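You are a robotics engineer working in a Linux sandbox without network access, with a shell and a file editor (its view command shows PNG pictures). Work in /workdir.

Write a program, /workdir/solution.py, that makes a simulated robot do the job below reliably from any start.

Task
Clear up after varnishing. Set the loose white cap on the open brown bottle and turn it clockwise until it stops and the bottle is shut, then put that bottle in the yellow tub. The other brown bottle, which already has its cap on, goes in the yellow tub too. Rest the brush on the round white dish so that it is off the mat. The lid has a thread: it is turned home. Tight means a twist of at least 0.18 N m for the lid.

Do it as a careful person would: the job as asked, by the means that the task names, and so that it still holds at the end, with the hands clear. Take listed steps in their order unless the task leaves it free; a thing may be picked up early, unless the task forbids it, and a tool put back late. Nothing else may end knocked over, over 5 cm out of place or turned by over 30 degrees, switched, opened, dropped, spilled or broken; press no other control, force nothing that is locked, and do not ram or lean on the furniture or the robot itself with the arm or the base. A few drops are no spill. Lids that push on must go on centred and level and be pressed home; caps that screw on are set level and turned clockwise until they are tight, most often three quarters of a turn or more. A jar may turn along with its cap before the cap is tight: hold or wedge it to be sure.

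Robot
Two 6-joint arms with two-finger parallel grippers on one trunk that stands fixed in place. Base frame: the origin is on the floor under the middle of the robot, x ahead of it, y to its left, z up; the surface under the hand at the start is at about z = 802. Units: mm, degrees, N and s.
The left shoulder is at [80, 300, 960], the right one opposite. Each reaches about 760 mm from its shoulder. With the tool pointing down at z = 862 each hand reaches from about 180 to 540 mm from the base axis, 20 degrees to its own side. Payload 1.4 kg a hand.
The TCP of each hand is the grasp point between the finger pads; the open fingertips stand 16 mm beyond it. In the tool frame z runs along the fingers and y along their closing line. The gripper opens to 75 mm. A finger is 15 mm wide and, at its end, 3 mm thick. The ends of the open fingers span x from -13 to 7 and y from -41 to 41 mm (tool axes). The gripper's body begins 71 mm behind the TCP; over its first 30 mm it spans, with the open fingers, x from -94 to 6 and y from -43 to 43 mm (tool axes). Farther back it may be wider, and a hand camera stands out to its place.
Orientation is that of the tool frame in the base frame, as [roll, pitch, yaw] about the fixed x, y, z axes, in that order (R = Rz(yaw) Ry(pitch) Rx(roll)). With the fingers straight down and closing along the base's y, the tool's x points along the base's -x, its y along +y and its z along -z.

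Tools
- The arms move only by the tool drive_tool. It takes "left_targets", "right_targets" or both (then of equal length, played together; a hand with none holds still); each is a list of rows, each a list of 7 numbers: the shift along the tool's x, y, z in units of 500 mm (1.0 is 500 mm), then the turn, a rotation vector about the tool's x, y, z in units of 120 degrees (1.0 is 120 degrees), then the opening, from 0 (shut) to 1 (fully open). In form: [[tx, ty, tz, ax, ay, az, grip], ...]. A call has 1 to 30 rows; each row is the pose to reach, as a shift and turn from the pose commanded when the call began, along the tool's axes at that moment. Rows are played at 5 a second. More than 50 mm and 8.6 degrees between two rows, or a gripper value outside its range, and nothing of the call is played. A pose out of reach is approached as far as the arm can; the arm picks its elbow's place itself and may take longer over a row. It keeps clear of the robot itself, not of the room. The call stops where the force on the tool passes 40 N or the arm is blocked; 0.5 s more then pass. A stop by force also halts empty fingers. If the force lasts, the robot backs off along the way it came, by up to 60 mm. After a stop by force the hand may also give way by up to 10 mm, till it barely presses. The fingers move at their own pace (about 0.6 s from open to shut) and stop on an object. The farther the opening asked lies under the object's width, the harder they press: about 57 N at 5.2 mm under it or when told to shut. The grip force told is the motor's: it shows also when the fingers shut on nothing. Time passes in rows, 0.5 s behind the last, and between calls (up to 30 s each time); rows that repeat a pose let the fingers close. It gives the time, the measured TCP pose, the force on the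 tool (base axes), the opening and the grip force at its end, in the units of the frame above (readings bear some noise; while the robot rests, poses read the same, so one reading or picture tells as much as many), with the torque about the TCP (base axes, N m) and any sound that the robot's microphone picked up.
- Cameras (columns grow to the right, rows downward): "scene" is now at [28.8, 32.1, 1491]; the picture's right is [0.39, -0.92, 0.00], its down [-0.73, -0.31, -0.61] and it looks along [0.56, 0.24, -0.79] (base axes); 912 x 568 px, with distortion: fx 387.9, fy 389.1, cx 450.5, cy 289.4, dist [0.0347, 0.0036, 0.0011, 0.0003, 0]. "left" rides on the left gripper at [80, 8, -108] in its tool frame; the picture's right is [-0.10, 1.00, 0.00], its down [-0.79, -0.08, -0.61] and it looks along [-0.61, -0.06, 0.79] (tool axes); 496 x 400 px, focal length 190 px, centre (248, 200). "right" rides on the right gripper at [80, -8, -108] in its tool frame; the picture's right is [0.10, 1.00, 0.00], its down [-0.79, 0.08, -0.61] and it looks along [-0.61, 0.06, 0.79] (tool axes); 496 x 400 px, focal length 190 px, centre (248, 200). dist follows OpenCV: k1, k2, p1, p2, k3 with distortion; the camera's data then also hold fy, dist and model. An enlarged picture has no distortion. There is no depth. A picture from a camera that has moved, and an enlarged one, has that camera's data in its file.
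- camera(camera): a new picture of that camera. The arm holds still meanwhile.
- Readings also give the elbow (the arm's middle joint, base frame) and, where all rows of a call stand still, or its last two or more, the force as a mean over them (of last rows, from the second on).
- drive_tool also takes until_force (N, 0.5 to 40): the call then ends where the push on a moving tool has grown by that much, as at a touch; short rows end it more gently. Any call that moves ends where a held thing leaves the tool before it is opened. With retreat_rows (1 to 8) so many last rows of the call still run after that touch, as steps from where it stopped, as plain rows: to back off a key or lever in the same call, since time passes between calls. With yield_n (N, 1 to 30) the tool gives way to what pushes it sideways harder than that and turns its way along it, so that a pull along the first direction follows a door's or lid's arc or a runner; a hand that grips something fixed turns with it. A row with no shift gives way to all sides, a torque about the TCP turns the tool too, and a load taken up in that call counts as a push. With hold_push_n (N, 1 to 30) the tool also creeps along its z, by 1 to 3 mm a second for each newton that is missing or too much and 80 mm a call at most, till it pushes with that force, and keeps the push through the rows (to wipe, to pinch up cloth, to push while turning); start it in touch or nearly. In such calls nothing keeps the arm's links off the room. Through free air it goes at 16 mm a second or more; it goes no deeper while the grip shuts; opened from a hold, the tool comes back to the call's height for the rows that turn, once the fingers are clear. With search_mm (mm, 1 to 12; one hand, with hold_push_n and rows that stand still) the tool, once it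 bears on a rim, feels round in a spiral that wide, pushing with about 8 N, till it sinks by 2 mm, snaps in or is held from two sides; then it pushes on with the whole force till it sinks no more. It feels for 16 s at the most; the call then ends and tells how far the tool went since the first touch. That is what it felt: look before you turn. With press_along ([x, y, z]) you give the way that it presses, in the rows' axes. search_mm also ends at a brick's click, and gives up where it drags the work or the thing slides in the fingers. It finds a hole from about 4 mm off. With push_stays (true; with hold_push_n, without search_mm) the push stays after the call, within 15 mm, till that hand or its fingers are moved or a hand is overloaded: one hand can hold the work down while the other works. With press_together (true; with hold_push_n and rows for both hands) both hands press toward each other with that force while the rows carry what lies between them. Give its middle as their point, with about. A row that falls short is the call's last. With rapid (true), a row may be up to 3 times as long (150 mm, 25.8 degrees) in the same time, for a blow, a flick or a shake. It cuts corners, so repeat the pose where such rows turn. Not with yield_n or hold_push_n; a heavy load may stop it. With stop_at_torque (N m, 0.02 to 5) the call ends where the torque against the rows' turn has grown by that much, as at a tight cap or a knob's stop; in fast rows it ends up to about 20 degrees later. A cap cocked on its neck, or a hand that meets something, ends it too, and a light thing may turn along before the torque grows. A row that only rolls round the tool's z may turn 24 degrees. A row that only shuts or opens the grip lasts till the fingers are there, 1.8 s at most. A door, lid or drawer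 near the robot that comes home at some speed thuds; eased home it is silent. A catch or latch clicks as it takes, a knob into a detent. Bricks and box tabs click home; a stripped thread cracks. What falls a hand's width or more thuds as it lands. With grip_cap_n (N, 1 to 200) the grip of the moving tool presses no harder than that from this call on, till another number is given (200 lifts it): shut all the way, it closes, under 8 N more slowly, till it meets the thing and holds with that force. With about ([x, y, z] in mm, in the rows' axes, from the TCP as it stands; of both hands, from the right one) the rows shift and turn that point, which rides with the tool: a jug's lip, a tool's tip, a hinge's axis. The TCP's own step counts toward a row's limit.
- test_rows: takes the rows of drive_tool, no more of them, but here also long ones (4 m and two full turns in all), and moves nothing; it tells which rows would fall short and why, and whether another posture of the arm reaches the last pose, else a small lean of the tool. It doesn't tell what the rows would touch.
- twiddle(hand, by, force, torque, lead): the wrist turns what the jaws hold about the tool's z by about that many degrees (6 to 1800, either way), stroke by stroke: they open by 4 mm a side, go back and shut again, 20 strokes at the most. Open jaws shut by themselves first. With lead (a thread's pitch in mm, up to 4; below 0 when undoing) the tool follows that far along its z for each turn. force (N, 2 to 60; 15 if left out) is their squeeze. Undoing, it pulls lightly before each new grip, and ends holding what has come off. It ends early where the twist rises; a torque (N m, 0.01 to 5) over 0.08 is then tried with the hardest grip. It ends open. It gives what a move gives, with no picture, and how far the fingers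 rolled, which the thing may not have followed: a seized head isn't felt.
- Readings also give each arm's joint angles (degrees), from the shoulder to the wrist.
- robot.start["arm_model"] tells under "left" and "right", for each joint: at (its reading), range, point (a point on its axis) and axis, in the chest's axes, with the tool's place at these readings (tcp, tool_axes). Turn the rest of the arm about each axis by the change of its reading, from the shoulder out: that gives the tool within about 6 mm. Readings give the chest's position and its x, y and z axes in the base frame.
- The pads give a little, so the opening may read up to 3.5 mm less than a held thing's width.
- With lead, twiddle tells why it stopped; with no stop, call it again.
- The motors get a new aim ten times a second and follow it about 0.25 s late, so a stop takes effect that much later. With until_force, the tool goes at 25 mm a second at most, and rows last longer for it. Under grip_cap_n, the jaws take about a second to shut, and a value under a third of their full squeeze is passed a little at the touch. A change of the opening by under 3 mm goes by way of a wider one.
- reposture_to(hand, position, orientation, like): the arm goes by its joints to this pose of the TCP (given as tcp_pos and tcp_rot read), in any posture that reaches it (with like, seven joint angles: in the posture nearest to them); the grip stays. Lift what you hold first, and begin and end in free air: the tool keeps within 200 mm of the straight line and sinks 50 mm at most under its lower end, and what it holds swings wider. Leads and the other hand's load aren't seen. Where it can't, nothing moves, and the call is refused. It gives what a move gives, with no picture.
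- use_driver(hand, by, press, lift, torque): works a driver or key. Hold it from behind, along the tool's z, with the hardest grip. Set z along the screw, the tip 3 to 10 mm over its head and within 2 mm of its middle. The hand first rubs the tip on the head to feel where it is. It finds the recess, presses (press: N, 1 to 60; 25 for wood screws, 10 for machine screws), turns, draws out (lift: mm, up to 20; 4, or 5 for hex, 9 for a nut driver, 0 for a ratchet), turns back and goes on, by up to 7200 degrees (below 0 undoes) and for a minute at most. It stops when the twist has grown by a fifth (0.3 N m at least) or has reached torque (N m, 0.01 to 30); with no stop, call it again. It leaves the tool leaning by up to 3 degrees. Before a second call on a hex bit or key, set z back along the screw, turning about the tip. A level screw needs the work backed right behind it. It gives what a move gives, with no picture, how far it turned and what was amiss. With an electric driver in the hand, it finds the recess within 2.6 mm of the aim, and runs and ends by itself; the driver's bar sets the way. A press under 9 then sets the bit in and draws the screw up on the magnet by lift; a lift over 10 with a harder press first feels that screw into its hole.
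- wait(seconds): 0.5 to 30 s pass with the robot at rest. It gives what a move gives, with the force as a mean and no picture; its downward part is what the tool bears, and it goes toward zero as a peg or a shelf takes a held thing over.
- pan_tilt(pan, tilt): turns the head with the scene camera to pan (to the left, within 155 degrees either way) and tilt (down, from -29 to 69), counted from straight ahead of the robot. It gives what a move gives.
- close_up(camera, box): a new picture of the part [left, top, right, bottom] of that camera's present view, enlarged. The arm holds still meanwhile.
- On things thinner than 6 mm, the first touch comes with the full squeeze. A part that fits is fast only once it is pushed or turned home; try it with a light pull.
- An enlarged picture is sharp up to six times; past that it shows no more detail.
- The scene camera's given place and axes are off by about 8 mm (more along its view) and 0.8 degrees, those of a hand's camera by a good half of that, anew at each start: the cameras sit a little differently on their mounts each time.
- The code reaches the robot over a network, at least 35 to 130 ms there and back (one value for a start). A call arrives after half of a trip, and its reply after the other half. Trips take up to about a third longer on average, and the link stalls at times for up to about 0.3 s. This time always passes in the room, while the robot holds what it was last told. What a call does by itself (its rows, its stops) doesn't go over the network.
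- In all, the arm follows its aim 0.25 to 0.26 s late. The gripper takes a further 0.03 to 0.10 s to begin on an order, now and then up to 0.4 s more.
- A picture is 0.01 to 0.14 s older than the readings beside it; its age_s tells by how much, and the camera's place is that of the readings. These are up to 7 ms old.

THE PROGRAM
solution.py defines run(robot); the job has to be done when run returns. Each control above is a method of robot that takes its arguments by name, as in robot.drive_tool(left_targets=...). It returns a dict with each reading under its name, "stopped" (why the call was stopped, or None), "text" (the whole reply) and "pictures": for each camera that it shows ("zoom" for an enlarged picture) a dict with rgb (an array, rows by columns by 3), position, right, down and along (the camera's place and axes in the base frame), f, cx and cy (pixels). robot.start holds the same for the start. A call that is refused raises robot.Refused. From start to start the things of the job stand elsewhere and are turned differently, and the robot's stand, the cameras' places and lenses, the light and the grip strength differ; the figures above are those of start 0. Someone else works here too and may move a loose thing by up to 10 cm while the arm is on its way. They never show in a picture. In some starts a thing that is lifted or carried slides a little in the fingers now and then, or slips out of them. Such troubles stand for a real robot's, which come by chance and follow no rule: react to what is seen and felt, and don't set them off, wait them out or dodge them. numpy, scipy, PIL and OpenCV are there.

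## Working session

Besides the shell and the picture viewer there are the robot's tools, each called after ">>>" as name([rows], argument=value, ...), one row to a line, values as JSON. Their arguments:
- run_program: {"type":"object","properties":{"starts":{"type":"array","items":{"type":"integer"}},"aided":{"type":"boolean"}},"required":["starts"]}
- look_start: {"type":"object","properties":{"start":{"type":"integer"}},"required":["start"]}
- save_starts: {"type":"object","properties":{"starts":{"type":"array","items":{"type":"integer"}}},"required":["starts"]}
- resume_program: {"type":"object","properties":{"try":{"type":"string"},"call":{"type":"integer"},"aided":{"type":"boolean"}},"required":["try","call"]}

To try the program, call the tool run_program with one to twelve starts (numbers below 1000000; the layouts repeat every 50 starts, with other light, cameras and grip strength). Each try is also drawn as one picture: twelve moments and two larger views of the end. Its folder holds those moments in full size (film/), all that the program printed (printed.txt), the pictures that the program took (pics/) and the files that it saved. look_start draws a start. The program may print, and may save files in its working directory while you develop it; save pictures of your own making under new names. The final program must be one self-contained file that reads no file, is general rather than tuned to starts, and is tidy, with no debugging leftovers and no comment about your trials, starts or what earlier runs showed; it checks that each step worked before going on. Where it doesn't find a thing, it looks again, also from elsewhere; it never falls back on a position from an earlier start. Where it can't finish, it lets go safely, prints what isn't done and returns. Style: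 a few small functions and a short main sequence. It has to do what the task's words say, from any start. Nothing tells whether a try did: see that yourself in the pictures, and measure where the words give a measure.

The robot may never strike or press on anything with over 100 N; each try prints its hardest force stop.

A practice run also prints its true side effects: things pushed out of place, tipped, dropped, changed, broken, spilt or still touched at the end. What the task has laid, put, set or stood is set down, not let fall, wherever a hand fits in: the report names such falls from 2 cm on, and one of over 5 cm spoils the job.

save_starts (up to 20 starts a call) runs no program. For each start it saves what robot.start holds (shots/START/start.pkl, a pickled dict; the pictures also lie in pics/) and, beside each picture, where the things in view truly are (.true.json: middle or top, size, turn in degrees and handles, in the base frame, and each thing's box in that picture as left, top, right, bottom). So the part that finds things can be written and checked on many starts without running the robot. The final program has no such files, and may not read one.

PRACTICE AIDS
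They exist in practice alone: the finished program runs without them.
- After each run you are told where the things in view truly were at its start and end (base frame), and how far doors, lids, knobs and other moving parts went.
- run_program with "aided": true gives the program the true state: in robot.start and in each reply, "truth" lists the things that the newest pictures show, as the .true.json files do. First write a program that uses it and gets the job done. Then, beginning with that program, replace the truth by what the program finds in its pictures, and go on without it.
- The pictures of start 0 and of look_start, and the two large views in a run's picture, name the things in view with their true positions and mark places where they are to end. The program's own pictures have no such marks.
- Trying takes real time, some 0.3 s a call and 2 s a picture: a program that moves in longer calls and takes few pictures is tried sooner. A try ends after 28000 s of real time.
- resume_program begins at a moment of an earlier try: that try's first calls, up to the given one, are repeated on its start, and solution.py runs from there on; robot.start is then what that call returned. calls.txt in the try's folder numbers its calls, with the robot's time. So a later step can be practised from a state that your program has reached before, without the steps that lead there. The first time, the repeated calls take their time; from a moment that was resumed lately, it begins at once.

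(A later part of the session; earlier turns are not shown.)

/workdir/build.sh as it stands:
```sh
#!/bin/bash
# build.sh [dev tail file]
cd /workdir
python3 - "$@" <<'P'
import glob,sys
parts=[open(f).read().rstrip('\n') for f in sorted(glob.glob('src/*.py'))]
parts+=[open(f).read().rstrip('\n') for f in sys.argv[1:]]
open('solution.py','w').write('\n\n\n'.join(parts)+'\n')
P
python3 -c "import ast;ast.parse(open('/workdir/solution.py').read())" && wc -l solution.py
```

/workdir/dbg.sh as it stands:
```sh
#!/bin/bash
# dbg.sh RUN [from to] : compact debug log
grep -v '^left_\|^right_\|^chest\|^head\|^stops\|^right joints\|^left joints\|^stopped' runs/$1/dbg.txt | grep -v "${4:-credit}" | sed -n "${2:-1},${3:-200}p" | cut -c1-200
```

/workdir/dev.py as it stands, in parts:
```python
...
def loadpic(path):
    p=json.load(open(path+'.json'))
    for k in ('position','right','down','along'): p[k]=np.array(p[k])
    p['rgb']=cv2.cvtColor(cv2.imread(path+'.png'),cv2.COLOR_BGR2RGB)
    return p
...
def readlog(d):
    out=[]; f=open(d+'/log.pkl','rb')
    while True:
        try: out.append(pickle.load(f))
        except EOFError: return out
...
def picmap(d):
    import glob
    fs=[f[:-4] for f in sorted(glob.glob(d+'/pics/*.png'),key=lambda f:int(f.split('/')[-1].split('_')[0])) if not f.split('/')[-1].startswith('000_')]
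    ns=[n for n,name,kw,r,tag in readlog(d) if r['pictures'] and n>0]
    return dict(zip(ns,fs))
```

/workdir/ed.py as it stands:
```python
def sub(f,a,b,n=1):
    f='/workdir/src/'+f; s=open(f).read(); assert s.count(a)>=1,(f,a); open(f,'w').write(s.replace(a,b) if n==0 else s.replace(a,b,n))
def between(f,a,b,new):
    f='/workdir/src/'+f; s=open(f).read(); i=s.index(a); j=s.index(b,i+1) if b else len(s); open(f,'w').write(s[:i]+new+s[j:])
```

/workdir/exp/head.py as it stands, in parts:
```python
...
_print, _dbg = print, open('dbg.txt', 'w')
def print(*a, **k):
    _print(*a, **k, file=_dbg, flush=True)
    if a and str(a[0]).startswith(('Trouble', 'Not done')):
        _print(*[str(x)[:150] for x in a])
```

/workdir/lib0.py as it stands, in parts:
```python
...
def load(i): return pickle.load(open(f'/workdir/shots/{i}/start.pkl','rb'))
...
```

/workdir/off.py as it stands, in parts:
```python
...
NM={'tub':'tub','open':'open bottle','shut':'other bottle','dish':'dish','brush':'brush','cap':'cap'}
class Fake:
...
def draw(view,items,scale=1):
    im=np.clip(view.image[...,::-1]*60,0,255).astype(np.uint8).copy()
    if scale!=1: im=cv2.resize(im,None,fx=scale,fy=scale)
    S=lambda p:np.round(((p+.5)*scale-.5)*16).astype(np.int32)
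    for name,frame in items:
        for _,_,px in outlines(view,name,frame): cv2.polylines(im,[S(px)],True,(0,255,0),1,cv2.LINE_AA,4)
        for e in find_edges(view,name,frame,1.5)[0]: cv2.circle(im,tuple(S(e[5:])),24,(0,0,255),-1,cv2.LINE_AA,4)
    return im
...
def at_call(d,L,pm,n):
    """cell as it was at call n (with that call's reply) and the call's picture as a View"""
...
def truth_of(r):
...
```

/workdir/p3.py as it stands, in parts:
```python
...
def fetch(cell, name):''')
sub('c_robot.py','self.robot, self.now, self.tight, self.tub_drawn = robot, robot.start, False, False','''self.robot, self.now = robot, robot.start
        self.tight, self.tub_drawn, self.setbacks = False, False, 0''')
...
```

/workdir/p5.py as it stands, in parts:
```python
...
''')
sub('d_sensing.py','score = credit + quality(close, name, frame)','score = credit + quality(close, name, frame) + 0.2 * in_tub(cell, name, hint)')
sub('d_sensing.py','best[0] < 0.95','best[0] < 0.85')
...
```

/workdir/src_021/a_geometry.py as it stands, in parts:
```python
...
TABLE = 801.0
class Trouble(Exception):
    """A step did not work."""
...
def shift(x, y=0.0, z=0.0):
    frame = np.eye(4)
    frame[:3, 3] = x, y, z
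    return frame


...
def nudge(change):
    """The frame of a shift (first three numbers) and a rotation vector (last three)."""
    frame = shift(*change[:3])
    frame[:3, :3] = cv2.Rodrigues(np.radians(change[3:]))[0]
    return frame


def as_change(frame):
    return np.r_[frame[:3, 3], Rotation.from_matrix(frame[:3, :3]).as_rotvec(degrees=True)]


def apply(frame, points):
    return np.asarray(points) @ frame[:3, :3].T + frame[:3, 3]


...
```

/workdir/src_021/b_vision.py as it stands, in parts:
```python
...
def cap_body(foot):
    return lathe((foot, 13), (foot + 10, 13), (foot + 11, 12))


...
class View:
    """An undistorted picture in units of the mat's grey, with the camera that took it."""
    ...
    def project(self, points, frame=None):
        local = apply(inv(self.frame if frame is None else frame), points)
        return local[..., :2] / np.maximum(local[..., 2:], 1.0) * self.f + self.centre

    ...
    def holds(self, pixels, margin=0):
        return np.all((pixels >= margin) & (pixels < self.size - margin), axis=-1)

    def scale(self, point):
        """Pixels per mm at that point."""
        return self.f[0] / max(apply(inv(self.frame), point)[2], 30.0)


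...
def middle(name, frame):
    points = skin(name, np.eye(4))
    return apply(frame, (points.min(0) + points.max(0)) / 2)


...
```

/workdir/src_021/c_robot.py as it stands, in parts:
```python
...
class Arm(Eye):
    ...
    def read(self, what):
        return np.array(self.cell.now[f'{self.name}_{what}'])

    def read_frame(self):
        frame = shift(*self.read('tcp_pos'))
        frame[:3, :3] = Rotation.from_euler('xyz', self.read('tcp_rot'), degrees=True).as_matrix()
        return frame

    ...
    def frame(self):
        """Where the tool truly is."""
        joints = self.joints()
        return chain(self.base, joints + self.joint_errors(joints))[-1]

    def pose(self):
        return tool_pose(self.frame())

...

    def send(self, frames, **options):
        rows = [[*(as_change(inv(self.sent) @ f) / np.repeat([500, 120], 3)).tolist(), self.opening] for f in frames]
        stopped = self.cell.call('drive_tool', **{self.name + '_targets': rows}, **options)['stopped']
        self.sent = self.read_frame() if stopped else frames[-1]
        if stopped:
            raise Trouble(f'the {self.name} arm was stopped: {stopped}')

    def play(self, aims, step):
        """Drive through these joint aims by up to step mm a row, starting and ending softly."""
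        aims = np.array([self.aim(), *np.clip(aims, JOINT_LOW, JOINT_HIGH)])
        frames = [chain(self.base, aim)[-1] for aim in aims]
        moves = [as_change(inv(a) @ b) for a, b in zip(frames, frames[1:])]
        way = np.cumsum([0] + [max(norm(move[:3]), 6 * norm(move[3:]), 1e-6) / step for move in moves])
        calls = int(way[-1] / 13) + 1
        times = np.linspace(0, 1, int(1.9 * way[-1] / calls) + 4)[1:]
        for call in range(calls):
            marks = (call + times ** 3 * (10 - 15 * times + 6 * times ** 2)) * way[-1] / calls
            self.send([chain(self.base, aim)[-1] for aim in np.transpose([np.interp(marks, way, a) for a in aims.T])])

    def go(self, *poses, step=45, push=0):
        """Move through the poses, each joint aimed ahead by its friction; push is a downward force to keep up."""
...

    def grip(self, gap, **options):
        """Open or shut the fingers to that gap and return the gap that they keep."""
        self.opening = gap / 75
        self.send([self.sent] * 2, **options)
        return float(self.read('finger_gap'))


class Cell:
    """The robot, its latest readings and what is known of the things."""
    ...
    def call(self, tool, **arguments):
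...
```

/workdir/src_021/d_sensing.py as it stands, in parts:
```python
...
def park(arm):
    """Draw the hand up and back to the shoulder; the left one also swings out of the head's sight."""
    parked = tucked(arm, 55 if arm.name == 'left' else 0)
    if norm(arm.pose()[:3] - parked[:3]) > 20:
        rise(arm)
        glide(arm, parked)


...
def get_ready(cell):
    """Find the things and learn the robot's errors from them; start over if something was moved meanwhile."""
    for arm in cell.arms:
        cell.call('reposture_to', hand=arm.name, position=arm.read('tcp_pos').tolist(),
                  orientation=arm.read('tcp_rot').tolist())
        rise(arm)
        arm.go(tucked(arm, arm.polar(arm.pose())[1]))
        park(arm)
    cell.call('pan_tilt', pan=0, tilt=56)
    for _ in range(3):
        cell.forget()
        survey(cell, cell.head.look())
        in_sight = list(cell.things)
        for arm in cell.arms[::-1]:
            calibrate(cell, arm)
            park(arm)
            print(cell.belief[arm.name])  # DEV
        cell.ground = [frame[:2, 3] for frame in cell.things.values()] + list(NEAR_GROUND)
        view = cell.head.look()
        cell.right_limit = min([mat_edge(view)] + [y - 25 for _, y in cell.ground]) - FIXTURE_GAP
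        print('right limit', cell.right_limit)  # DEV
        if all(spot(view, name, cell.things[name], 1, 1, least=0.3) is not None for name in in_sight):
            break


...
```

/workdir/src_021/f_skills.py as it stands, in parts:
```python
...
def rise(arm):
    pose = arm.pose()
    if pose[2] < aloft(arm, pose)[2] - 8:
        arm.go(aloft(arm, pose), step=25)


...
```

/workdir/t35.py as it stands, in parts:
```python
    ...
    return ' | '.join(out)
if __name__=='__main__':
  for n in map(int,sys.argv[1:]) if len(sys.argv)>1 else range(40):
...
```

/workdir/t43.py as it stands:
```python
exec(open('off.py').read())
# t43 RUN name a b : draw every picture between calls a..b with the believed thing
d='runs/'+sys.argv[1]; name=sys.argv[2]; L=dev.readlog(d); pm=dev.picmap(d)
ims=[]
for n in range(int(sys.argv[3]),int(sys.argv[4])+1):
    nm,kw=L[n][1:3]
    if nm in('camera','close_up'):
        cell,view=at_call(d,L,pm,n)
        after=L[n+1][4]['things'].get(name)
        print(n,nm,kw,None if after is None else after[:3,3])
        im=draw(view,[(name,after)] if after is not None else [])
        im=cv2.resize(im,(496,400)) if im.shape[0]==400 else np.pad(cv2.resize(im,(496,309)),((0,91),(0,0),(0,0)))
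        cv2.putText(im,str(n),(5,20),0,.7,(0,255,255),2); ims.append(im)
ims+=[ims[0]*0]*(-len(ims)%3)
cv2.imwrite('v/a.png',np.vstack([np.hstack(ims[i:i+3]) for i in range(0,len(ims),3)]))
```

```bash
cd /workdir && cat > t45.py <<'E'
exec(open('off.py').read())
d='runs/'+sys.argv[1]; L=dev.readlog(d)
for n in map(int,sys.argv[2:]):
    _,nm,kw,r,tag=L[n]
    print('---',n,nm,{k:(np.array(v)[[0,-1]]*[500,500,500,120,120,120,1] if 'targets' in k else v) for k,v in kw.items()})
    print('\n'.join(l for l in r['text'].split('\n') if not l.startswith(('right_','chest','head'))))
    print({k:v for k,v in r.items() if not k.startswith(('left_','right_','chest','head')) and k not in('text','pictures','truth')})
E
python3 t45.py 021_start14 270 271 272 273 283 | cut -c1-400
```

```text
--- 270 drive_tool {'left_targets': array([[ 0.  ,  0.  ,  0.  , -0.  ,  0.  , -0.  ,  0.53],
       [ 0.  ,  0.  ,  0.  , -0.  ,  0.  , -0.  ,  0.53]])}
clock: 400.3
left_tcp_pos: [701.7, 9.8, 895.4]
left_tcp_rot: [-178.6, 69.3, 150.0]
left_wrist_force: [0.3, -0.3, 0.6]
left_mean force: [-0.03, 0.03, -0.09]
left_wrist_torque: [-0.04, 0.02, -0.01]
left_finger_gap: 39.6
left_gripper_force: 0.0
left_joint angles: [22.5, 61.7, 0.0, 56.7, -7.5, 81.5, -2.7]
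left_elbow: [293.1, 202.1, 1084.7]
left hand out of reach, approached as far as the arm can: row 1 (row 1: the arm can't take that pose from this posture; short by 0.0 mm and 3.0 degrees)
left joints allow a turn about the tool's z of: [110.0, -120.0]
{'stopped': None, 'clock': 400.3, 'left hand out of reach, approached as far as the arm can': "row 1 (row 1: the arm can't take that pose from this posture; short by 0.0 mm and 3.0 degrees)", "left joints allow a turn about the tool's z of": [110.0, -120.0]}
--- 271 drive_tool {'left_targets': array([[ -0.84,  -0.01,  -0.17,  -0.  ,  -0.08,   0.01,   0.53],
       [-93.26,  -1.76, -34.28,  -0.15,  -3.89,   0.63,   0.53]])}
clock: 402.9
left_tcp_pos: [696.5, 11.6, 954.8]
left_tcp_rot: [-179.9, 71.9, 148.7]
left_wrist_force: [5.1, -2.5, -1.1]
left_wrist_torque: [-0.01, -0.03, 0.02]
left_finger_gap: 39.6
left_gripper_force: 0.1
left_joint angles: [22.5, 55.1, 0.0, 57.6, -4.4, 81.5, -2.8]
left_elbow: [275.9, 209.9, 1112.1]
left joints allow a turn about the tool's z of: [110.0, -120.0]
{'stopped': None, 'clock': 402.9, "left joints allow a turn about the tool's z of": [110.0, -120.0]}
--- 272 drive_tool {'left_targets': array([[ 1.72,  0.21,  0.11,  0.01, -0.28, -0.06,  0.53],
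       [-3.94,  1.06, -7.33,  0.07, -2.59, -0.37,  0.53]])}
clock: 404.4
left_tcp_pos: [693.8, 14.8, 965.5]
left_tcp_rot: [-179.5, 75.2, 149.4]
left_wrist_force: [3.7, -1.3, -0.8]
left_wrist_torque: [0.0, -0.11, 0.0]
left_finger_gap: 39.6
left_gripper_force: 0.0
left_joint angles: [22.3, 52.2, 0.0, 63.4, -10.7, 81.5, -2.1]
left_elbow: [269.7, 210.1, 1119.4]
left joints allow a turn about the tool's z of: [110.0, -120.0]
{'stopped': None, 'clock': 404.4, "left joints allow a turn about the tool's z of": [110.0, -120.0]}
--- 273 drive_tool {'left_targets': array([[   0.31,    0.04,    0.04,   -0.01,   -0.06,   -0.  ,    0.53],
       [ 110.09,  -62.55, -465.74,   -5.57,   41.04,   -5.09,    0.53]])}
clock: 409.6
left_tcp_pos: [253.3, 209.2, 987.9]
left_tcp_rot: [-178.3, 35.4, 156.8]
left_wrist_force: [0.9, -0.3, 2.1]
left_wrist_torque: [-0.04, 0.01, 0.01]
left_finger_gap: 39.6
left_gripper_force: 0.0
left_joint angles: [24.1, -37.0, 0.0, 132.0, 49.6, 88.9, 0.8]
left_elbow: [-66.1, 357.8, 1170.7]
left joints allow a turn about the tool's z of: [130.0, -130.0]
{'stopped': None, 'clock': 409.6, "left joints allow a turn about the tool's z of": [130.0, -130.0]}
--- 283 drive_tool {'left_targets': array([[   0.28,   -0.25,    0.52,    0.04,   -0.02,    0.08,    0.61],
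       [ 100.81, -158.43,   -8.22,   27.82,    0.19,   50.25,    0.61]])}
clock: 420.2
left_tcp_pos: [182.2, 450.2, 952.8]
left_tcp_rot: [-174.9, 30.1, -127.2]
left_wrist_force: [0.7, 1.5, 1.8]
left_wrist_torque: [-0.06, 0.05, -0.01]
left_finger_gap: 45.4
left_gripper_force: 0.1
left_joint angles: [-56.0, -37.3, 0.0, 138.2, 49.2, 83.3, -2.8]
left_elbow: [-19.5, 184.3, 1168.0]
left hand out of reach, approached as far as the arm can: row 5 (row 5: the arm would meet the robot's body; short by 15.0 mm and 4.0 degrees)
left joints allow a turn about the tool's z of: [130.0, -140.0]
{'stopped': None, 'clock': 420.2, 'left hand out of reach, approached as far as the arm can': "row 5 (row 5: the arm would meet the robot's body; short by 15.0 mm and 4.0 degrees)", "left joints allow a turn about the tool's z of": [130.0, -140.0]}
```

```bash
cd /workdir && cat > t46.py <<'E'
import dev,glob,sys,numpy as np,collections
keys=collections.Counter()
for d in sorted(glob.glob('runs/0[12][0-9]_*')):
    try: L=dev.readlog(d)
    except Exception as e: continue
    for n,nm,kw,r,tag in L:
        for k,v in r.items():
            keys[k]+=1
            if 'reach' in k:
                s=k.split()[0]
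                if not (d.endswith('021_start14') and n>283): print(d,n,len(kw[s+'_targets']),k[:12],v,r[s+'_joint angles'],r[s+'_tcp_pos'])
print(keys)
E
python3 t46.py | cut -c1-1500
```

```text
runs/015_start5 96 9 left hand ou row 5 (row 5: the arm would meet the robot's body; short by 12.0 mm and 0.0 degrees) [77.6, 26.1, 0.0, 122.9, -49.4, 142.4, 7.6] [289.5, -145.1, 944.4]
runs/020_start32 198 2 right hand o row 1 (row 1: the arm can't take that pose from this posture; short by 0.0 mm and 3.0 degrees) [36.9, 54.2, 0.0, 70.7, -13.9, 91.7, 0.8] [604.5, 104.2, 896.9]
runs/021_start14 270 2 left hand ou row 1 (row 1: the arm can't take that pose from this posture; short by 0.0 mm and 3.0 degrees) [22.5, 61.7, 0.0, 56.7, -7.5, 81.5, -2.7] [701.7, 9.8, 895.4]
runs/021_start14 283 17 left hand ou row 5 (row 5: the arm would meet the robot's body; short by 15.0 mm and 4.0 degrees) [-56.0, -37.3, 0.0, 138.2, 49.2, 83.3, -2.8] [182.2, 450.2, 952.8]
Counter({'stopped': 10295, 'text': 10295, 'pictures': 10295, 'truth': 9610, 'clock': 6587, 'left_tcp_pos': 6587, 'left_tcp_rot': 6587, 'left_wrist_force': 6587, 'left_wrist_torque': 6587, 'left_finger_gap': 6587, 'left_gripper_force': 6587, 'left_joint angles': 6587, 'left_elbow': 6587, 'right_tcp_pos': 6587, 'right_tcp_rot': 6587, 'right_wrist_force': 6587, 'right_wrist_torque': 6587, 'right_finger_gap': 6587, 'right_gripper_force': 6587, 'right_joint angles': 6587, 'right_elbow': 6587, 'chest position': 6587, 'chest axes': 6587, 'head pan, tilt': 6587, "right joints allow a turn about the tool's z of": 4279, "left joints allow a turn about the tool's z of": 2146, 'taken': 1422, 'left_mean force': 788, 'right_mean force': 788, '6.01 times; it has an f, cx and cy of its own': 378, '6.04 times; it has an f, cx and cy of its own':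 236, '6.05 times; it has an f, cx and cy of its own': 204, '5.97 times; it has an f, cx and cy of its own': 170, '6.03 times; it has an f, cx and cy of its own': 142, 'stops so far': 118, '6.02 times; it has an f, cx and cy of its own': 102, '3.10 times; it has an f, cx and cy of its own': 87, '6.06 times; it has an f, cx and cy of its own': 66, '5.98 times; it has an f, cx and cy of its own': 55, '1.25 times; it has an f, cx and cy of its own': 43, 'arm_model': 41, '6.07 times; it has an f, cx and cy of its own': 37, '6.00 times; it has an f, cx and cy of its own': 30, '5.45 times; it has an f, cx and cy of its own': 20, '4.00 times; it has an f, cx 
```

```bash
cd /workdir && cat > exp/e_sync.py <<'E'
def run(robot):
    def say(r):
        _print([l for l in r['text'].split('\n') if l.startswith(('clock', 'left_tcp', 'left_joint', 'left hand', 'left_wrist_f', 'left_finger'))], r['stopped'])
        return r
    say(robot.start)
    r = say(robot.drive_tool(left_targets=[[0, 0, 0, 0, 0, 0, 0.53]] * 2))
    r = say(robot.drive_tool(left_targets=[[0, 0, 0, 0, 0, 0, 0.53]] * 2))
    for _ in range(2):
        r = say(robot.reposture_to(hand='left', position=r['left_tcp_pos'], orientation=r['left_tcp_rot'], like=r['left_joint angles']))
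        _print(r['text'])
    r = say(robot.drive_tool(left_targets=[[-93 * k / 5000, 0, -34 * k / 5000, 0, 0, 0, 0.53] for k in range(1, 11)]))
E
./build.sh exp/head.py exp/e_sync.py
```

```text
1508 solution.py
```

>>> resume_program(try="021_start14", call=269, aided=true)

```text
start 14: the program ran to its end; ended at 405 s after 5 calls; force stops 0; side effects: none; picture: runs/022_start14/film.png
truly, at the start (base frame, mm): varnish bottle middle [471.0, -218.0, 839.0], turned 118.0 degrees; yellow parts tub middle [725.0, -19.0, 829.0], turned -91.0 degrees; varnish bottle middle [460.0, 0.0, 835.0], turned -90.0 degrees; glue brush middle [389.0, 169.0, 808.0], turned 171.0 degrees; glue dish middle [573.0, 347.0, 816.0], turned 164.0 degrees; lid middle [460.0, 0.0, 867.0], turned -90.0 degrees; long spacer block middle [620.0, -336.0, 825.0], turned -90.0 degrees; lid middle [580.0, -240.0, 807.0], turned -90.0 degrees
truly, at the end (base frame, mm): varnish bottle middle [716.0, -56.0, 843.0], turned -178.0 degrees; yellow parts tub middle [725.0, -19.0, 829.0], turned -91.0 degrees; varnish bottle middle [712.0, 15.0, 839.0], turned -119.0 degrees; glue brush middle [389.0, 169.0, 808.0], turned 171.0 degrees; glue dish middle [573.0, 347.0, 816.0], turned 164.0 degrees; lid middle [712.0, 15.0, 871.0], turned -119.0 degrees; lid middle [716.0, -56.0, 879.0], turned 123.0 degrees; long spacer block middle [620.0, -336.0, 825.0], turned -90.0 degrees; short spacer block middle [932.0, -327.0, 825.0], turned -90.0 degrees
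h, approached as far as the arm can: row 1 (row 1: the arm can't take that pose from this posture; short by 0.0 mm and 3.0 degrees)"] None
['clock: 401.2', 'left_tcp_pos: [701.6, 9.8, 895.3]', 'left_tcp_rot: [-178.6, 69.3, 150.0]', 'left_wrist_force: [-0.2, 0.2, 0.2]', 'left_finger_gap: 39.4', 'left_joint angles: [22.5, 61.7, 0.0, 56.7, -7.5, 81.5, -2.7]'] None
['clock: 402.0', 'left_tcp_pos: [701.6, 9.8, 895.3]', 'left_tcp_rot: [-178.6, 69.3, 150.0]', 'left_wrist_force: [-0.3, -0.7, 0.1]', 'left_finger_gap: 39.4', 'left_joint angles: [22.5, 61.7, 0.0, 56.7, -7.5, 81.5, -2.7]'] None
clock: 402.0
left_tcp_pos: [701.6, 9.8, 895.3]
left_tcp_rot: [-178.6, 69.3, 150.0]
left_wrist_force: [-0.3, -0.7, 0.1]
left_wrist_torque: [-0.04, 0.01, -0.01]
left_finger_gap: 39.4
left_gripper_force: 0.1
left_joint angles: [22.5, 61.7, 0.0, 56.7, -7.5, 81.5, -2.7]
left_elbow: [292.9, 206.5, 1086.6]
right_tcp_pos: [239.2, -301.8, 1010.0]
right_tcp_rot: [179.3, 25.0, 178.3]
right_wrist_force: [0.1, 0.1, 2.1]
right_wrist_torque: [-0.01, 0.03, -0.04]
right_finger_gap: 38.3
right_gripper_force: 0.1
right_joint angles: [-1.1, -33.5, 0.0, 122.0, 66.5, 89.6, 0.5]
right_elbow: [-66.2, -298.7, 1183.5]
chest position: [-0.1, 0.2, 960.0]
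chest axes: [[1.0, 0.0, 0.0], [0.0, 1.0, 0.0], [0.0, 0.0, 1.0]]
head pan, tilt: [0.1, 55.9]
['clock: 402.7', 'left_tcp_pos: [701.6, 9.8, 895.3]', 'left_tcp_rot: [-178.6, 69.3, 150.0]', 'left_wrist_force: [0.7, -0.1, -0.3]', 'left_finger_gap: 39.4', 'left_joint angles: [22.5, 61.7, 0.0, 56.7, -7.5, 81.5, -2.7]'] None
clock: 402.7
left_tcp_pos: [701.6, 9.8, 895.3]
left_tcp_rot: [-178.6, 69.3, 150.0]
left_wrist_force: [0.7, -0.1, -0.3]
left_wrist_torque: [-0.01, 0.01, 0.01]
left_finger_gap: 39.4
left_gripper_force: 0.1
left_joint angles: [22.5, 61.7, 0.0, 56.7, -7.5, 81.5, -2.7]
left_elbow: [292.9, 206.5, 1086.6]
right_tcp_pos: [239.2, -301.8, 1010.0]
right_tcp_rot: [179.3, 25.0, 178.3]
right_wrist_force: [0.5, -0.3, 0.8]
right_wrist_torque: [-0.03, -0.01, -0.03]
right_finger_gap: 38.3
right_gripper_force: 0.1
right_joint angles: [-1.1, -33.5, 0.0, 122.0, 66.5, 89.6, 0.5]
right_elbow: [-66.2, -298.7, 1183.5]
chest position: [-0.1, 0.2, 960.0]
chest axes: [[1.0, 0.0, 0.0], [0.0, 1.0, 0.0], [0.0, 0.0, 1.0]]
head pan, tilt: [0.1, 55.9]
['clock: 405.3', 'left_tcp_pos: [704.4, 10.4, 1005.5]', 'left_tcp_rot: [-179.1, 70.7, 149.5]', 'left_wrist_force: [-10.1, 4.4, -1.8]', 'left_finger_gap: 39.4', 'left_joint angles: [22.4, 58.5, 0.0, 38.7, 12.3, 81.5, -2.7]'] None
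```

```bash
cd /workdir && python3 - <<'E'
from ed import *
between('c_robot.py','    def send(self, frames, **options):','    def play(self','''    def rest(self):
        """Make the pose that the arm has the commanded one."""
        self.sent = self.read_frame()
        self.cell.call('reposture_to', hand=self.name, position=self.read('tcp_pos').tolist(),
                       orientation=self.read('tcp_rot').tolist(), like=self.read('joint angles').tolist())

    def send(self, frames):
        """Play one row for each tool frame, and check that the arm has followed."""
        rows = [[*(as_change(inv(self.sent) @ f) / np.repeat([500, 120], 3)).tolist(), self.opening] for f in frames]
        reply = self.cell.call('drive_tool', **{self.name + '_targets': rows})
        self.sent = frames[-1]
        astray = norm((self.sent - self.read_frame())[:3, 3]) > 40
        if reply['stopped']:
            self.sent = self.read_frame()
        elif astray or 'out of reach' in reply['text']:
            print('   RESYNC', astray, reply['text'])  # DEV
            self.rest()
        if astray or reply['stopped']:
            raise Trouble(f"the {self.name} arm did not get there: {reply['stopped'] or 'it fell short'}")

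''')
sub('c_robot.py','def grip(self, gap, **options):','def grip(self, gap):')
sub('c_robot.py','self.send([self.sent] * 2, **options)','self.send([self.sent] * 2)')
between('d_sensing.py',"        cell.call('reposture_to'","        rise(arm)\n        arm.go(tucked","        arm.rest()\n")
E
grep -n "options" src/*.py | grep -v "options.append\|options = \|min(options"
cat > t47.py <<'E'
exec(open('off.py').read())
# largest lag between command and reading, per run
import glob
for d in sorted(glob.glob('runs/02[01]_*')):
    L=dev.readlog(d); cell=Cell(Fake(L[0][3])); worst=[]
    for n,nm,kw,r,tag in L[1:]:
        if 'head pan, tilt' not in r: continue
        cell.now=r
        for a in cell.arms:
            if a.name+'_targets' in kw:
                row=np.array(kw[a.name+'_targets'][-1][:6])*np.repeat([500,120],3)
                a.sent=a.read_frame() if r['stopped'] else a.sent@nudge(row)
                worst.append((round(norm((a.sent-a.read_frame())[:3,3]),1),n))
    print(d,sorted(worst)[::-1][:6])
E
python3 t47.py
```

```text
runs/020_start1 [(np.float64(43.4), 90), (np.float64(41.5), 91), (np.float64(39.1), 89), (np.float64(22.9), 249), (np.float64(20.7), 209), (np.float64(20.1), 210)]
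runs/020_start14 [(np.float64(24.8), 136), (np.float64(23.5), 121), (np.float64(23.2), 130), (np.float64(22.9), 131), (np.float64(21.4), 137), (np.float64(20.6), 122)]
runs/020_start2 [(np.float64(32.4), 75), (np.float64(31.6), 76), (np.float64(30.8), 74), (np.float64(23.3), 160), (np.float64(20.9), 201), (np.float64(20.5), 161)]
runs/020_start24 [(np.float64(20.1), 88), (np.float64(19.4), 89), (np.float64(17.5), 70), (np.float64(17.5), 69), (np.float64(17.3), 65), (np.float64(17.1), 68)]
runs/020_start32 [(np.float64(44.6), 79), (np.float64(39.3), 78), (np.float64(33.1), 80), (np.float64(30.3), 294), (np.float64(30.3), 249), (np.float64(30.3), 241)]
runs/020_start39 [(np.float64(49.4), 78), (np.float64(46.6), 77), (np.float64(36.3), 79), (np.float64(23.5), 172), (np.float64(20.8), 173), (np.float64(15.6), 174)]
runs/020_start4 [(np.float64(44.8), 76), (np.float64(42.1), 77), (np.float64(41.7), 75), (np.float64(18.6), 74), (np.float64(15.2), 160), (np.float64(14.9), 235)]
runs/020_start5 [(np.float64(16.8), 64), (np.float64(16.4), 63), (np.float64(15.8), 79), (np.float64(14.6), 62), (np.float64(14.3), 89), (np.float64(14.2), 167)]
runs/020_start6 [(np.float64(37.1), 90), (np.float64(35.1), 91), (np.float64(29.6), 89), (np.float64(19.0), 181), (np.float64(17.2), 215), (np.float64(17.1), 216)]
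runs/020_start7 [(np.float64(39.1), 105), (np.float64(38.4), 104), (np.float64(33.6), 106), (np.float64(20.5), 281), (np.float64(18.2), 228), (np.float64(17.9), 189)]
runs/020_start8 [(np.float64(32.3), 73), (np.float64(31.5), 74), (np.float64(30.5), 75), (np.float64(19.3), 196), (np.float64(19.2), 158), (np.float64(19.1), 159)]
runs/020_start9 [(np.float64(31.3), 75), (np.float64(30.5), 74), (np.float64(27.7), 76), (np.float64(20.5), 158), (np.float64(19.4), 199), (np.float64(18.7), 157)]
runs/021_start10 [(np.float64(19.2), 86), (np.float64(18.7), 87), (np.float64(16.8), 61), (np.float64(16.4), 88), (np.float64(15.9), 62), (np.float64(14.4), 70)]
runs/021_start11 [(np.float64(36.1), 81), (np.float64(32.3), 80), (np.float64(26.6), 82), (np.float64(20.1), 194), (np.float64(19.8), 159), (np.float64(16.2), 161)]
runs/021_start12 [(np.float64(34.7), 85), (np.float64(34.1), 86), (np.float64(32.3), 87), (np.float64(24.5), 75), (np.float64(17.4), 204), (np.float64(17.1), 212)]
runs/021_start13 [(np.float64(41.8), 77), (np.float64(37.0), 76), (np.float64(35.6), 78), (np.float64(18.9), 191), (np.float64(18.2), 221), (np.float64(17.4), 230)]
runs/021_start14 [(np.float64(539.1), 295), (np.float64(533.5), 315), (np.float64(532.0), 335), (np.float64(530.2), 294), (np.float64(516.0), 298), (np.float64(504.9), 297)]
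runs/021_start15 [(np.float64(19.4), 525), (np.float64(18.9), 120), (np.float64(18.1), 526), (np.float64(14.5), 105), (np.float64(13.4), 498), (np.float64(12.7), 504)]
runs/021_start17 [(np.float64(24.9), 74), (np.float64(23.5), 75), (np.float64(21.1), 155), (np.float64(17.9), 192), (np.float64(17.6), 76), (np.float64(16.8), 157)]
runs/021_start20 [(np.float64(31.8), 91), (np.float64(28.4), 92), (np.float64(22.1), 93), (np.float64(21.6), 219), (np.float64(19.0), 178), (np.float64(15.3), 221)]
runs/021_start24 [(np.float64(20.2), 85), (np.float64(18.9), 86), (np.float64(16.8), 66), (np.float64(16.7), 65), (np.float64(16.1), 64), (np.float64(15.0), 63)]
runs/021_start26 [(np.float64(37.7), 88), (np.float64(35.4), 89), (np.float64(25.6), 90), (np.float64(16.0), 213), (np.float64(16.0), 182), (np.float64(15.1), 183)]
runs/021_start3 [(np.float64(40.5), 74), (np.float64(36.2), 73), (np.float64(31.3), 75), (np.float64(23.2), 154), (np.float64(18.3), 191), (np.float64(16.8), 193)]
runs/021_start39 [(np.float64(49.5), 87), (np.float64(46.7), 86), (np.float64(35.8), 88), (np.float64(24.8), 193), (np.float64(23.7), 242), (np.float64(22.2), 241)]
```

```bash
cd /workdir && ./dbg.sh 021_start15 1 75 NOTHING
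```

```text
      scene tub credit 0 score 0.92 z -6.4 [739.93  -2.8 ]
      scene open bottle credit 0 score 0.87 z -1.5 [ 447.54 -127.82]
      scene other bottle credit 0 score 0.92 z -5.5 [508.56  34.79]
      scene dish credit 0 score 0.87 z -5.0 [597.46 267.67]
      scene brush credit 0 score 0.80 z 7.9 [438.7  229.49]
      scene cap credit 0 score 0.50 z -0.3 [ 629.   -202.24]
      scene cap credit 0 score 0.21 z -1.5 [ 210.62 -457.82]
learned left 3
      left cap credit 0 score 0.52 z 2.1 [ 438.05 -619.18]
      left cap credit 0 score 0.46 z -0.2 [ 634.94 -209.43]
learned left 5
      left cap credit 0 score 0.40 z 3.3 [ 372.21 -468.31]
      left cap credit 0 score 0.94 z -1.2 [ 640.   -210.01]
learned left 4
learned left 4
[ -0.37   0.03  -1.01  -0.78  -1.29  -1.19   0.11  -0.1    0.48 -11.75  -1.77   2.38  -0.38  -0.16  -0.19]
learned right 4
learned right 5
learned right 4
learned right 5
[-0.22 -0.87  0.34 -1.8  -0.55  0.71  0.54  0.02  0.07 -3.01  1.32  9.91  0.55 -0.38  0.17]
right limit -470.0
      scene tub credit 0.2 score 1.10 z 1.1 [760.53  -7.87]
   stock tub moved 0.2 [759.88  -7.5  800.99]
      scene dish credit 0.2 score 1.07 z -4.4 [614.96 263.61]
   stock dish moved 0.1 [614.75 263.64 801.  ]
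      scene other bottle credit 0.2 score 1.13 z -8.1 [523.25  31.15]
   stock other bottle moved 0.1 [523.21  31.2  800.98]
      scene brush credit 0.2 score 1.06 z -2.7 [454.42 221.84]
   stock brush moved 0.2 [452.72 222.44 801.01]
      scene open bottle credit 0.2 score 1.08 z -0.6 [ 459.72 -130.28]
   stock open bottle moved 0.0 [ 459.23 -130.22  800.98]
      scene cap credit 0.2 score 0.70 z -0.5 [ 644.72 -208.57]
      scene cap credit 0 score 0.50 z -0.7 [ 644.71 -208.61]
   stock cap moved 9.8 [ 653.14 -211.    801.  ]
   unseen []
STATE stock0 after call 53
      right cap credit 0.2 score 0.86 z -2.9 [ 641.79 -211.87]
   right sees cap at [ 644.47 -211.78  798.04] was [ 653.14 -211.    801.  ]
      right cap credit 0.2 score 0.59 z 0.8 [ 645.99 -207.61]
      right cap credit 0 score 0.27 z 0.8 [ 1413.19 -1199.47]
      right cap credit 0 score 0.40 z -2.4 [ 639.08 -208.24]
      scene cap credit 0.2 score 0.70 z -0.5 [ 653.  -211.7]
      scene cap credit 0 score 0.66 z -4.7 [ 648.23 -209.42]
      scene cap credit 0 score 0.15 z 2.7 [ 597.62 -556.83]
   scene sees cap at [ 655.74 -211.94  798.04] was [ 644.47 -211.78  798.04]
   settled 3 [ 0.54  0.43  1.51 -0.08  0.06]
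at cap     t106.2 pose [ 650.34 -211.52  816.07   -0.08   44.06] lag [ 0.12  0.44  0.24 -0.08  0.04 -0.17] F [-1.2 -0.5  0.3] M [ 0.04 -0.03 -0.03] gap 49.8  
Trouble: the fingers missed the cap
   at call 72 clock: 107.6
      scene tub credit 0.2 score 1.03 z 1.3 [760.56  -7.99]
   stock tub moved 0.2 [759.91  -7.51 800.98]
      scene dish credit 0.2 score 1.07 z -4.5 [614.96 263.61]
   stock dish moved 0.0 [614.74 263.65 801.  ]
      scene other bottle credit 0.2 score 1.12 z -8.3 [523.37  31.17]
   stock other bottle moved 0.0 [523.23  31.2  800.97]
      scene brush credit 0.2 score 1.12 z -2.6 [454.15 221.73]
   stock brush moved 0.1 [452.72 222.52 801.03]
      scene open bottle credit 0.2 score 1.15 z -0.7 [ 459.83 -130.41]
   stock open bottle moved 0.0 [ 459.25 -130.23  800.97]
      scene cap credit 0.2 score 0.70 z 0.0 [ 647.71 -213.01]
      scene cap credit 0 score 0.52 z -0.2 [ 640.28 -210.44]
      scene cap credit 0 score 0.25 z 0.6 [ 223.85 -447.05]
   stock cap moved 7.3 [ 648.47 -212.93  798.04]
   unseen []
STATE stock1 after call 86
      right cap credit 0.2 score 0.86 z 0.1 [ 637.84 -212.43]
   right sees cap at [ 637.49 -212.66  798.16] was [ 648.47 -212.93  798.04]
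      right cap credit 0.2 score 0.58 z 0.2 [ 638.76 -208.87]
      right cap credit 0 score 0.38 z 0.4 [ 1581.56 -1390.26]
      right cap credit 0 score 0.17 z 1.4 [ 658.78 -205.95]
      scene cap credit 0.2 score 0.68 z -0.2 [ 647.65 -212.86]
      scene cap credit 0 score 0.50 z -0.8 [ 645.07 -211.88]
      scene cap credit 0 score 0.17 z -0.9 [ 591.11 -560.35]
   scene sees cap at [ 648.42 -212.91  798.16] was [ 637.49 -212.66  798.16]
```

```bash
cd /workdir && sed -i 's/self.read_frame())\[:3, 3\]) > 40/self.read_frame())[:3, 3]) > 70/' src/c_robot.py && python3 t43.py 021_start15 cap 51 66
```

```text
51 close_up {'camera': 'scene', 'box': [436, 253, 588, 348]} [ 643.84 -207.95  801.  ]
52 close_up {'camera': 'scene', 'box': [461, 193, 613, 288]} [ 643.84 -207.95  801.  ]
53 close_up {'camera': 'scene', 'box': [461, 193, 613, 288]} [ 653.14 -211.    801.  ]
57 camera {'camera': 'right'} [ 653.14 -211.    801.  ]
58 close_up {'camera': 'right', 'box': [216, 10, 304, 80]} [ 644.47 -211.78  798.04]
60 camera {'camera': 'right'} [ 644.47 -211.78  798.04]
61 close_up {'camera': 'right', 'box': [213, 119, 295, 186]} [ 644.47 -211.78  798.04]
62 close_up {'camera': 'right', 'box': [0, 166, 83, 232]} [ 644.47 -211.78  798.04]
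63 close_up {'camera': 'right', 'box': [212, 119, 295, 185]} [ 644.47 -211.78  798.04]
64 camera {'camera': 'scene'} [ 644.47 -211.78  798.04]
65 close_up {'camera': 'scene', 'box': [462, 192, 614, 286]} [ 644.47 -211.78  798.04]
66 close_up {'camera': 'scene', 'box': [461, 192, 613, 287]} [ 644.47 -211.78  798.04]
```

View /workdir/v/a.png

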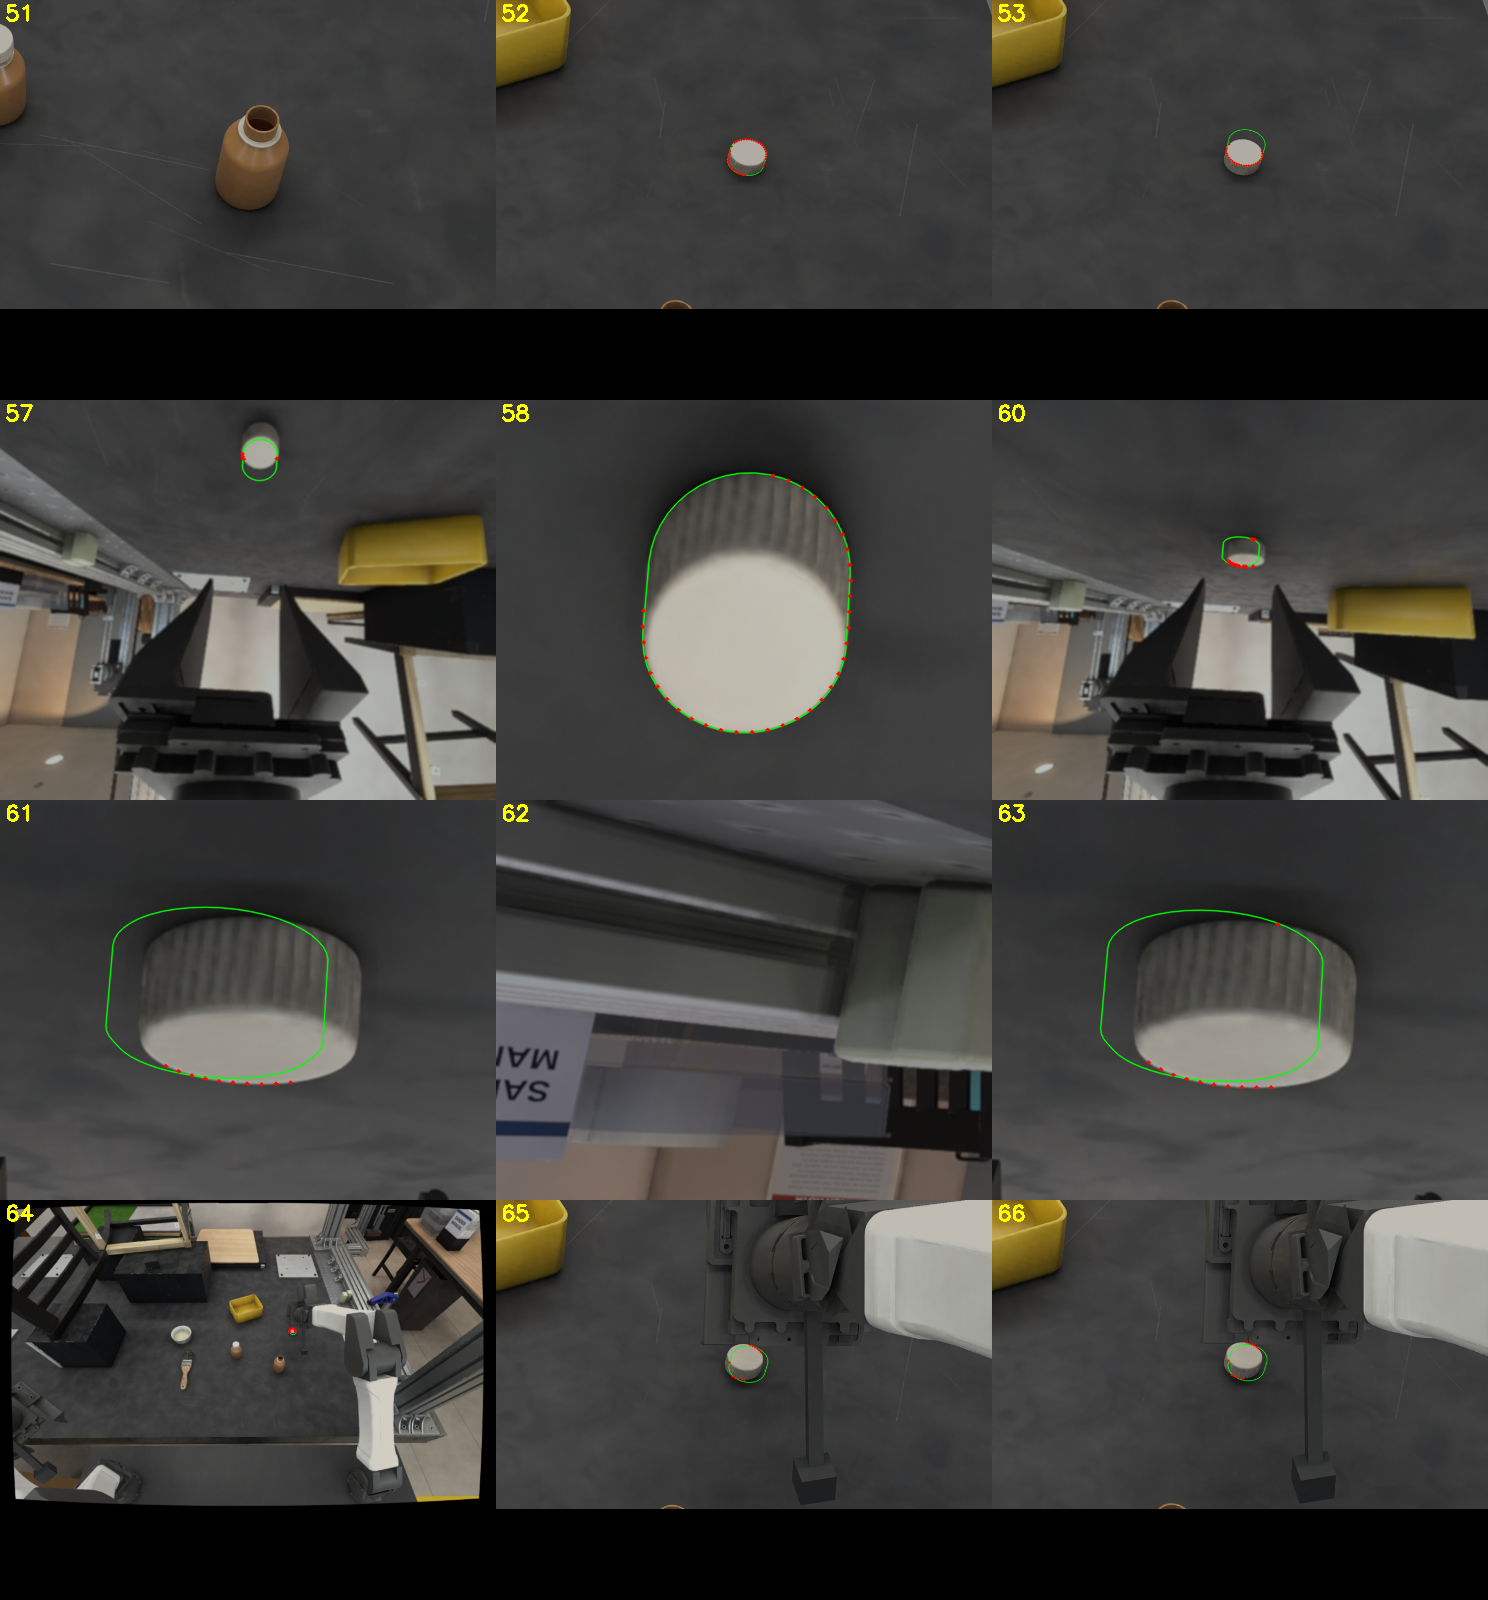

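```bash
cd /workdir && cat > t48.py <<'E'
exec(open('off.py').read())
import glob
# collect zoomed views of the cap (on the mat, in the fingers) and of the capped bottle held by the helper
out=[]
for d in sorted(glob.glob('runs/02[01]_*')):
    L=dev.readlog(d); pm=dev.picmap(d); gauge=None; seen=set()
    for n,nm,kw,r,tag in L[1:]:
        if nm!='close_up' or not tag: continue
        T=truth_of(r)
        loads={s:ld for s,(fr,ld) in tag['arms'].items()}
        cam=kw['camera']
        full=L[n-1][3] if L[n-1][1]=='camera' else None
        kind=None
        if cam!='scene' and loads[cam] and loads[cam][0]=='cap': kind,name='held','cap'
        elif 'cap' in T and T['cap']['centre'][2]<808 and abs(T['cap']['tilt'])<3 and not any(loads.values()): kind,name='mat','cap'
        elif cam!='scene' and any(l and l[0]=='capped bottle' for l in loads.values()): kind,name=('take' if loads[cam] is None else 'hang'),'capped bottle'
        if not kind: continue
        key=(kind,cam,tuple(kw['box']))
        if key in seen: continue
        seen.add(key)
        cell,view=at_call(d,L,pm,n)
        arm={a.name:a for a in cell.arms}
        if kind=='mat':
            c=T['cap']['centre']
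            # the belief's frame differs a little from the true one: use the nearest known thing
            T0=truth_of(L[0][3]); pairs=[(np.array(t['centre'][:2]),cell.things[NM[k]][:2,3]) for k,t in T0.items() if k in('open','shut','dish','tub') and NM[k] in cell.things]
            if not pairs: continue
            off=np.median([b-a for a,b in pairs],axis=0); frame=shift(c[0]+off[0],c[1]+off[1],TABLE)
        elif kind=='take':
            h=[a for a in cell.arms if a.load][0]; frame=shift(*(h.frame()@h.load[1])[:3,3])
        else: frame=arm[cam].frame()@arm[cam].load[1]
        px=view.project(middle(name,frame))
        if not view.holds(px,30): continue
        if kind in('mat',) and cam=='scene' and norm(px-view.size/2)>150: continue
        if kind=='hang' and view.scale(middle(name,frame))*80>600: continue
        view.eye=None
        out.append(dict(d=d,n=n,kind=kind,name=name,cam=cam,frame=frame,pic=pm[n],vframe=view.frame,tilt=None if cam=='scene' else arm[cam].pose()[4]))
    print(d,len(out),flush=True)
pickle.dump(out,open('capviews.pkl','wb'))
print(collections.Counter((o['kind'],o['cam']=='scene') for o in out))
E
python3 t48.py | tail -3
```

```text
runs/021_start3 266
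runs/021_start39 274
Counter({('hang', False): 73, ('mat', False): 70, ('take', False): 67, ('mat', True): 33, ('held', False): 31})
```

```bash
cd /workdir && cat > t49.py <<'E'
exec(open('off.py').read())
V=pickle.load(open('capviews.pkl','rb'))
class Fix:
    def __init__(s,f): s.f=f
    def true_frame(s,g): return s.f
def getview(o): return View(dev.loadpic(o['pic']),Fix(o['vframe']))
def crop(view,name,frame,size=200,items=None):
    im=draw(view,[(name,frame)] if items is None else items)
    px=view.project(apply(frame,cap_body(69 if name!='cap' else 0))); c=(px.min(0)+px.max(0))/2; h=np.ptp(px,axis=0).max()*.85
    M=np.array([[size/2/h,0,size/2-c[0]*size/2/h],[0,size/2/h,size/2-c[1]*size/2/h]])
    return cv2.warpAffine(im,M,(size,size),flags=cv2.INTER_AREA)
def sheet(ims,cols,path='v/a.png'):
    ims=ims+[ims[0]*0]*(-len(ims)%cols)
    cv2.imwrite(path,np.vstack([np.hstack(ims[i:i+cols]) for i in range(0,len(ims),cols)]))
if __name__=='__main__':
    ims=[]
    for i,o in enumerate(V):
        if o['kind'] in sys.argv[1:]:
            view=getview(o); im=crop(view,o['name'],o['frame'],130,[])
            cv2.putText(im,f"{i} {o['tilt'] or 0:.0f}",(2,12),0,.42,(0,255,255),1); ims.append(im)
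    sheet(ims,13)
E
python3 t49.py mat held
```

```text
(no output)
```

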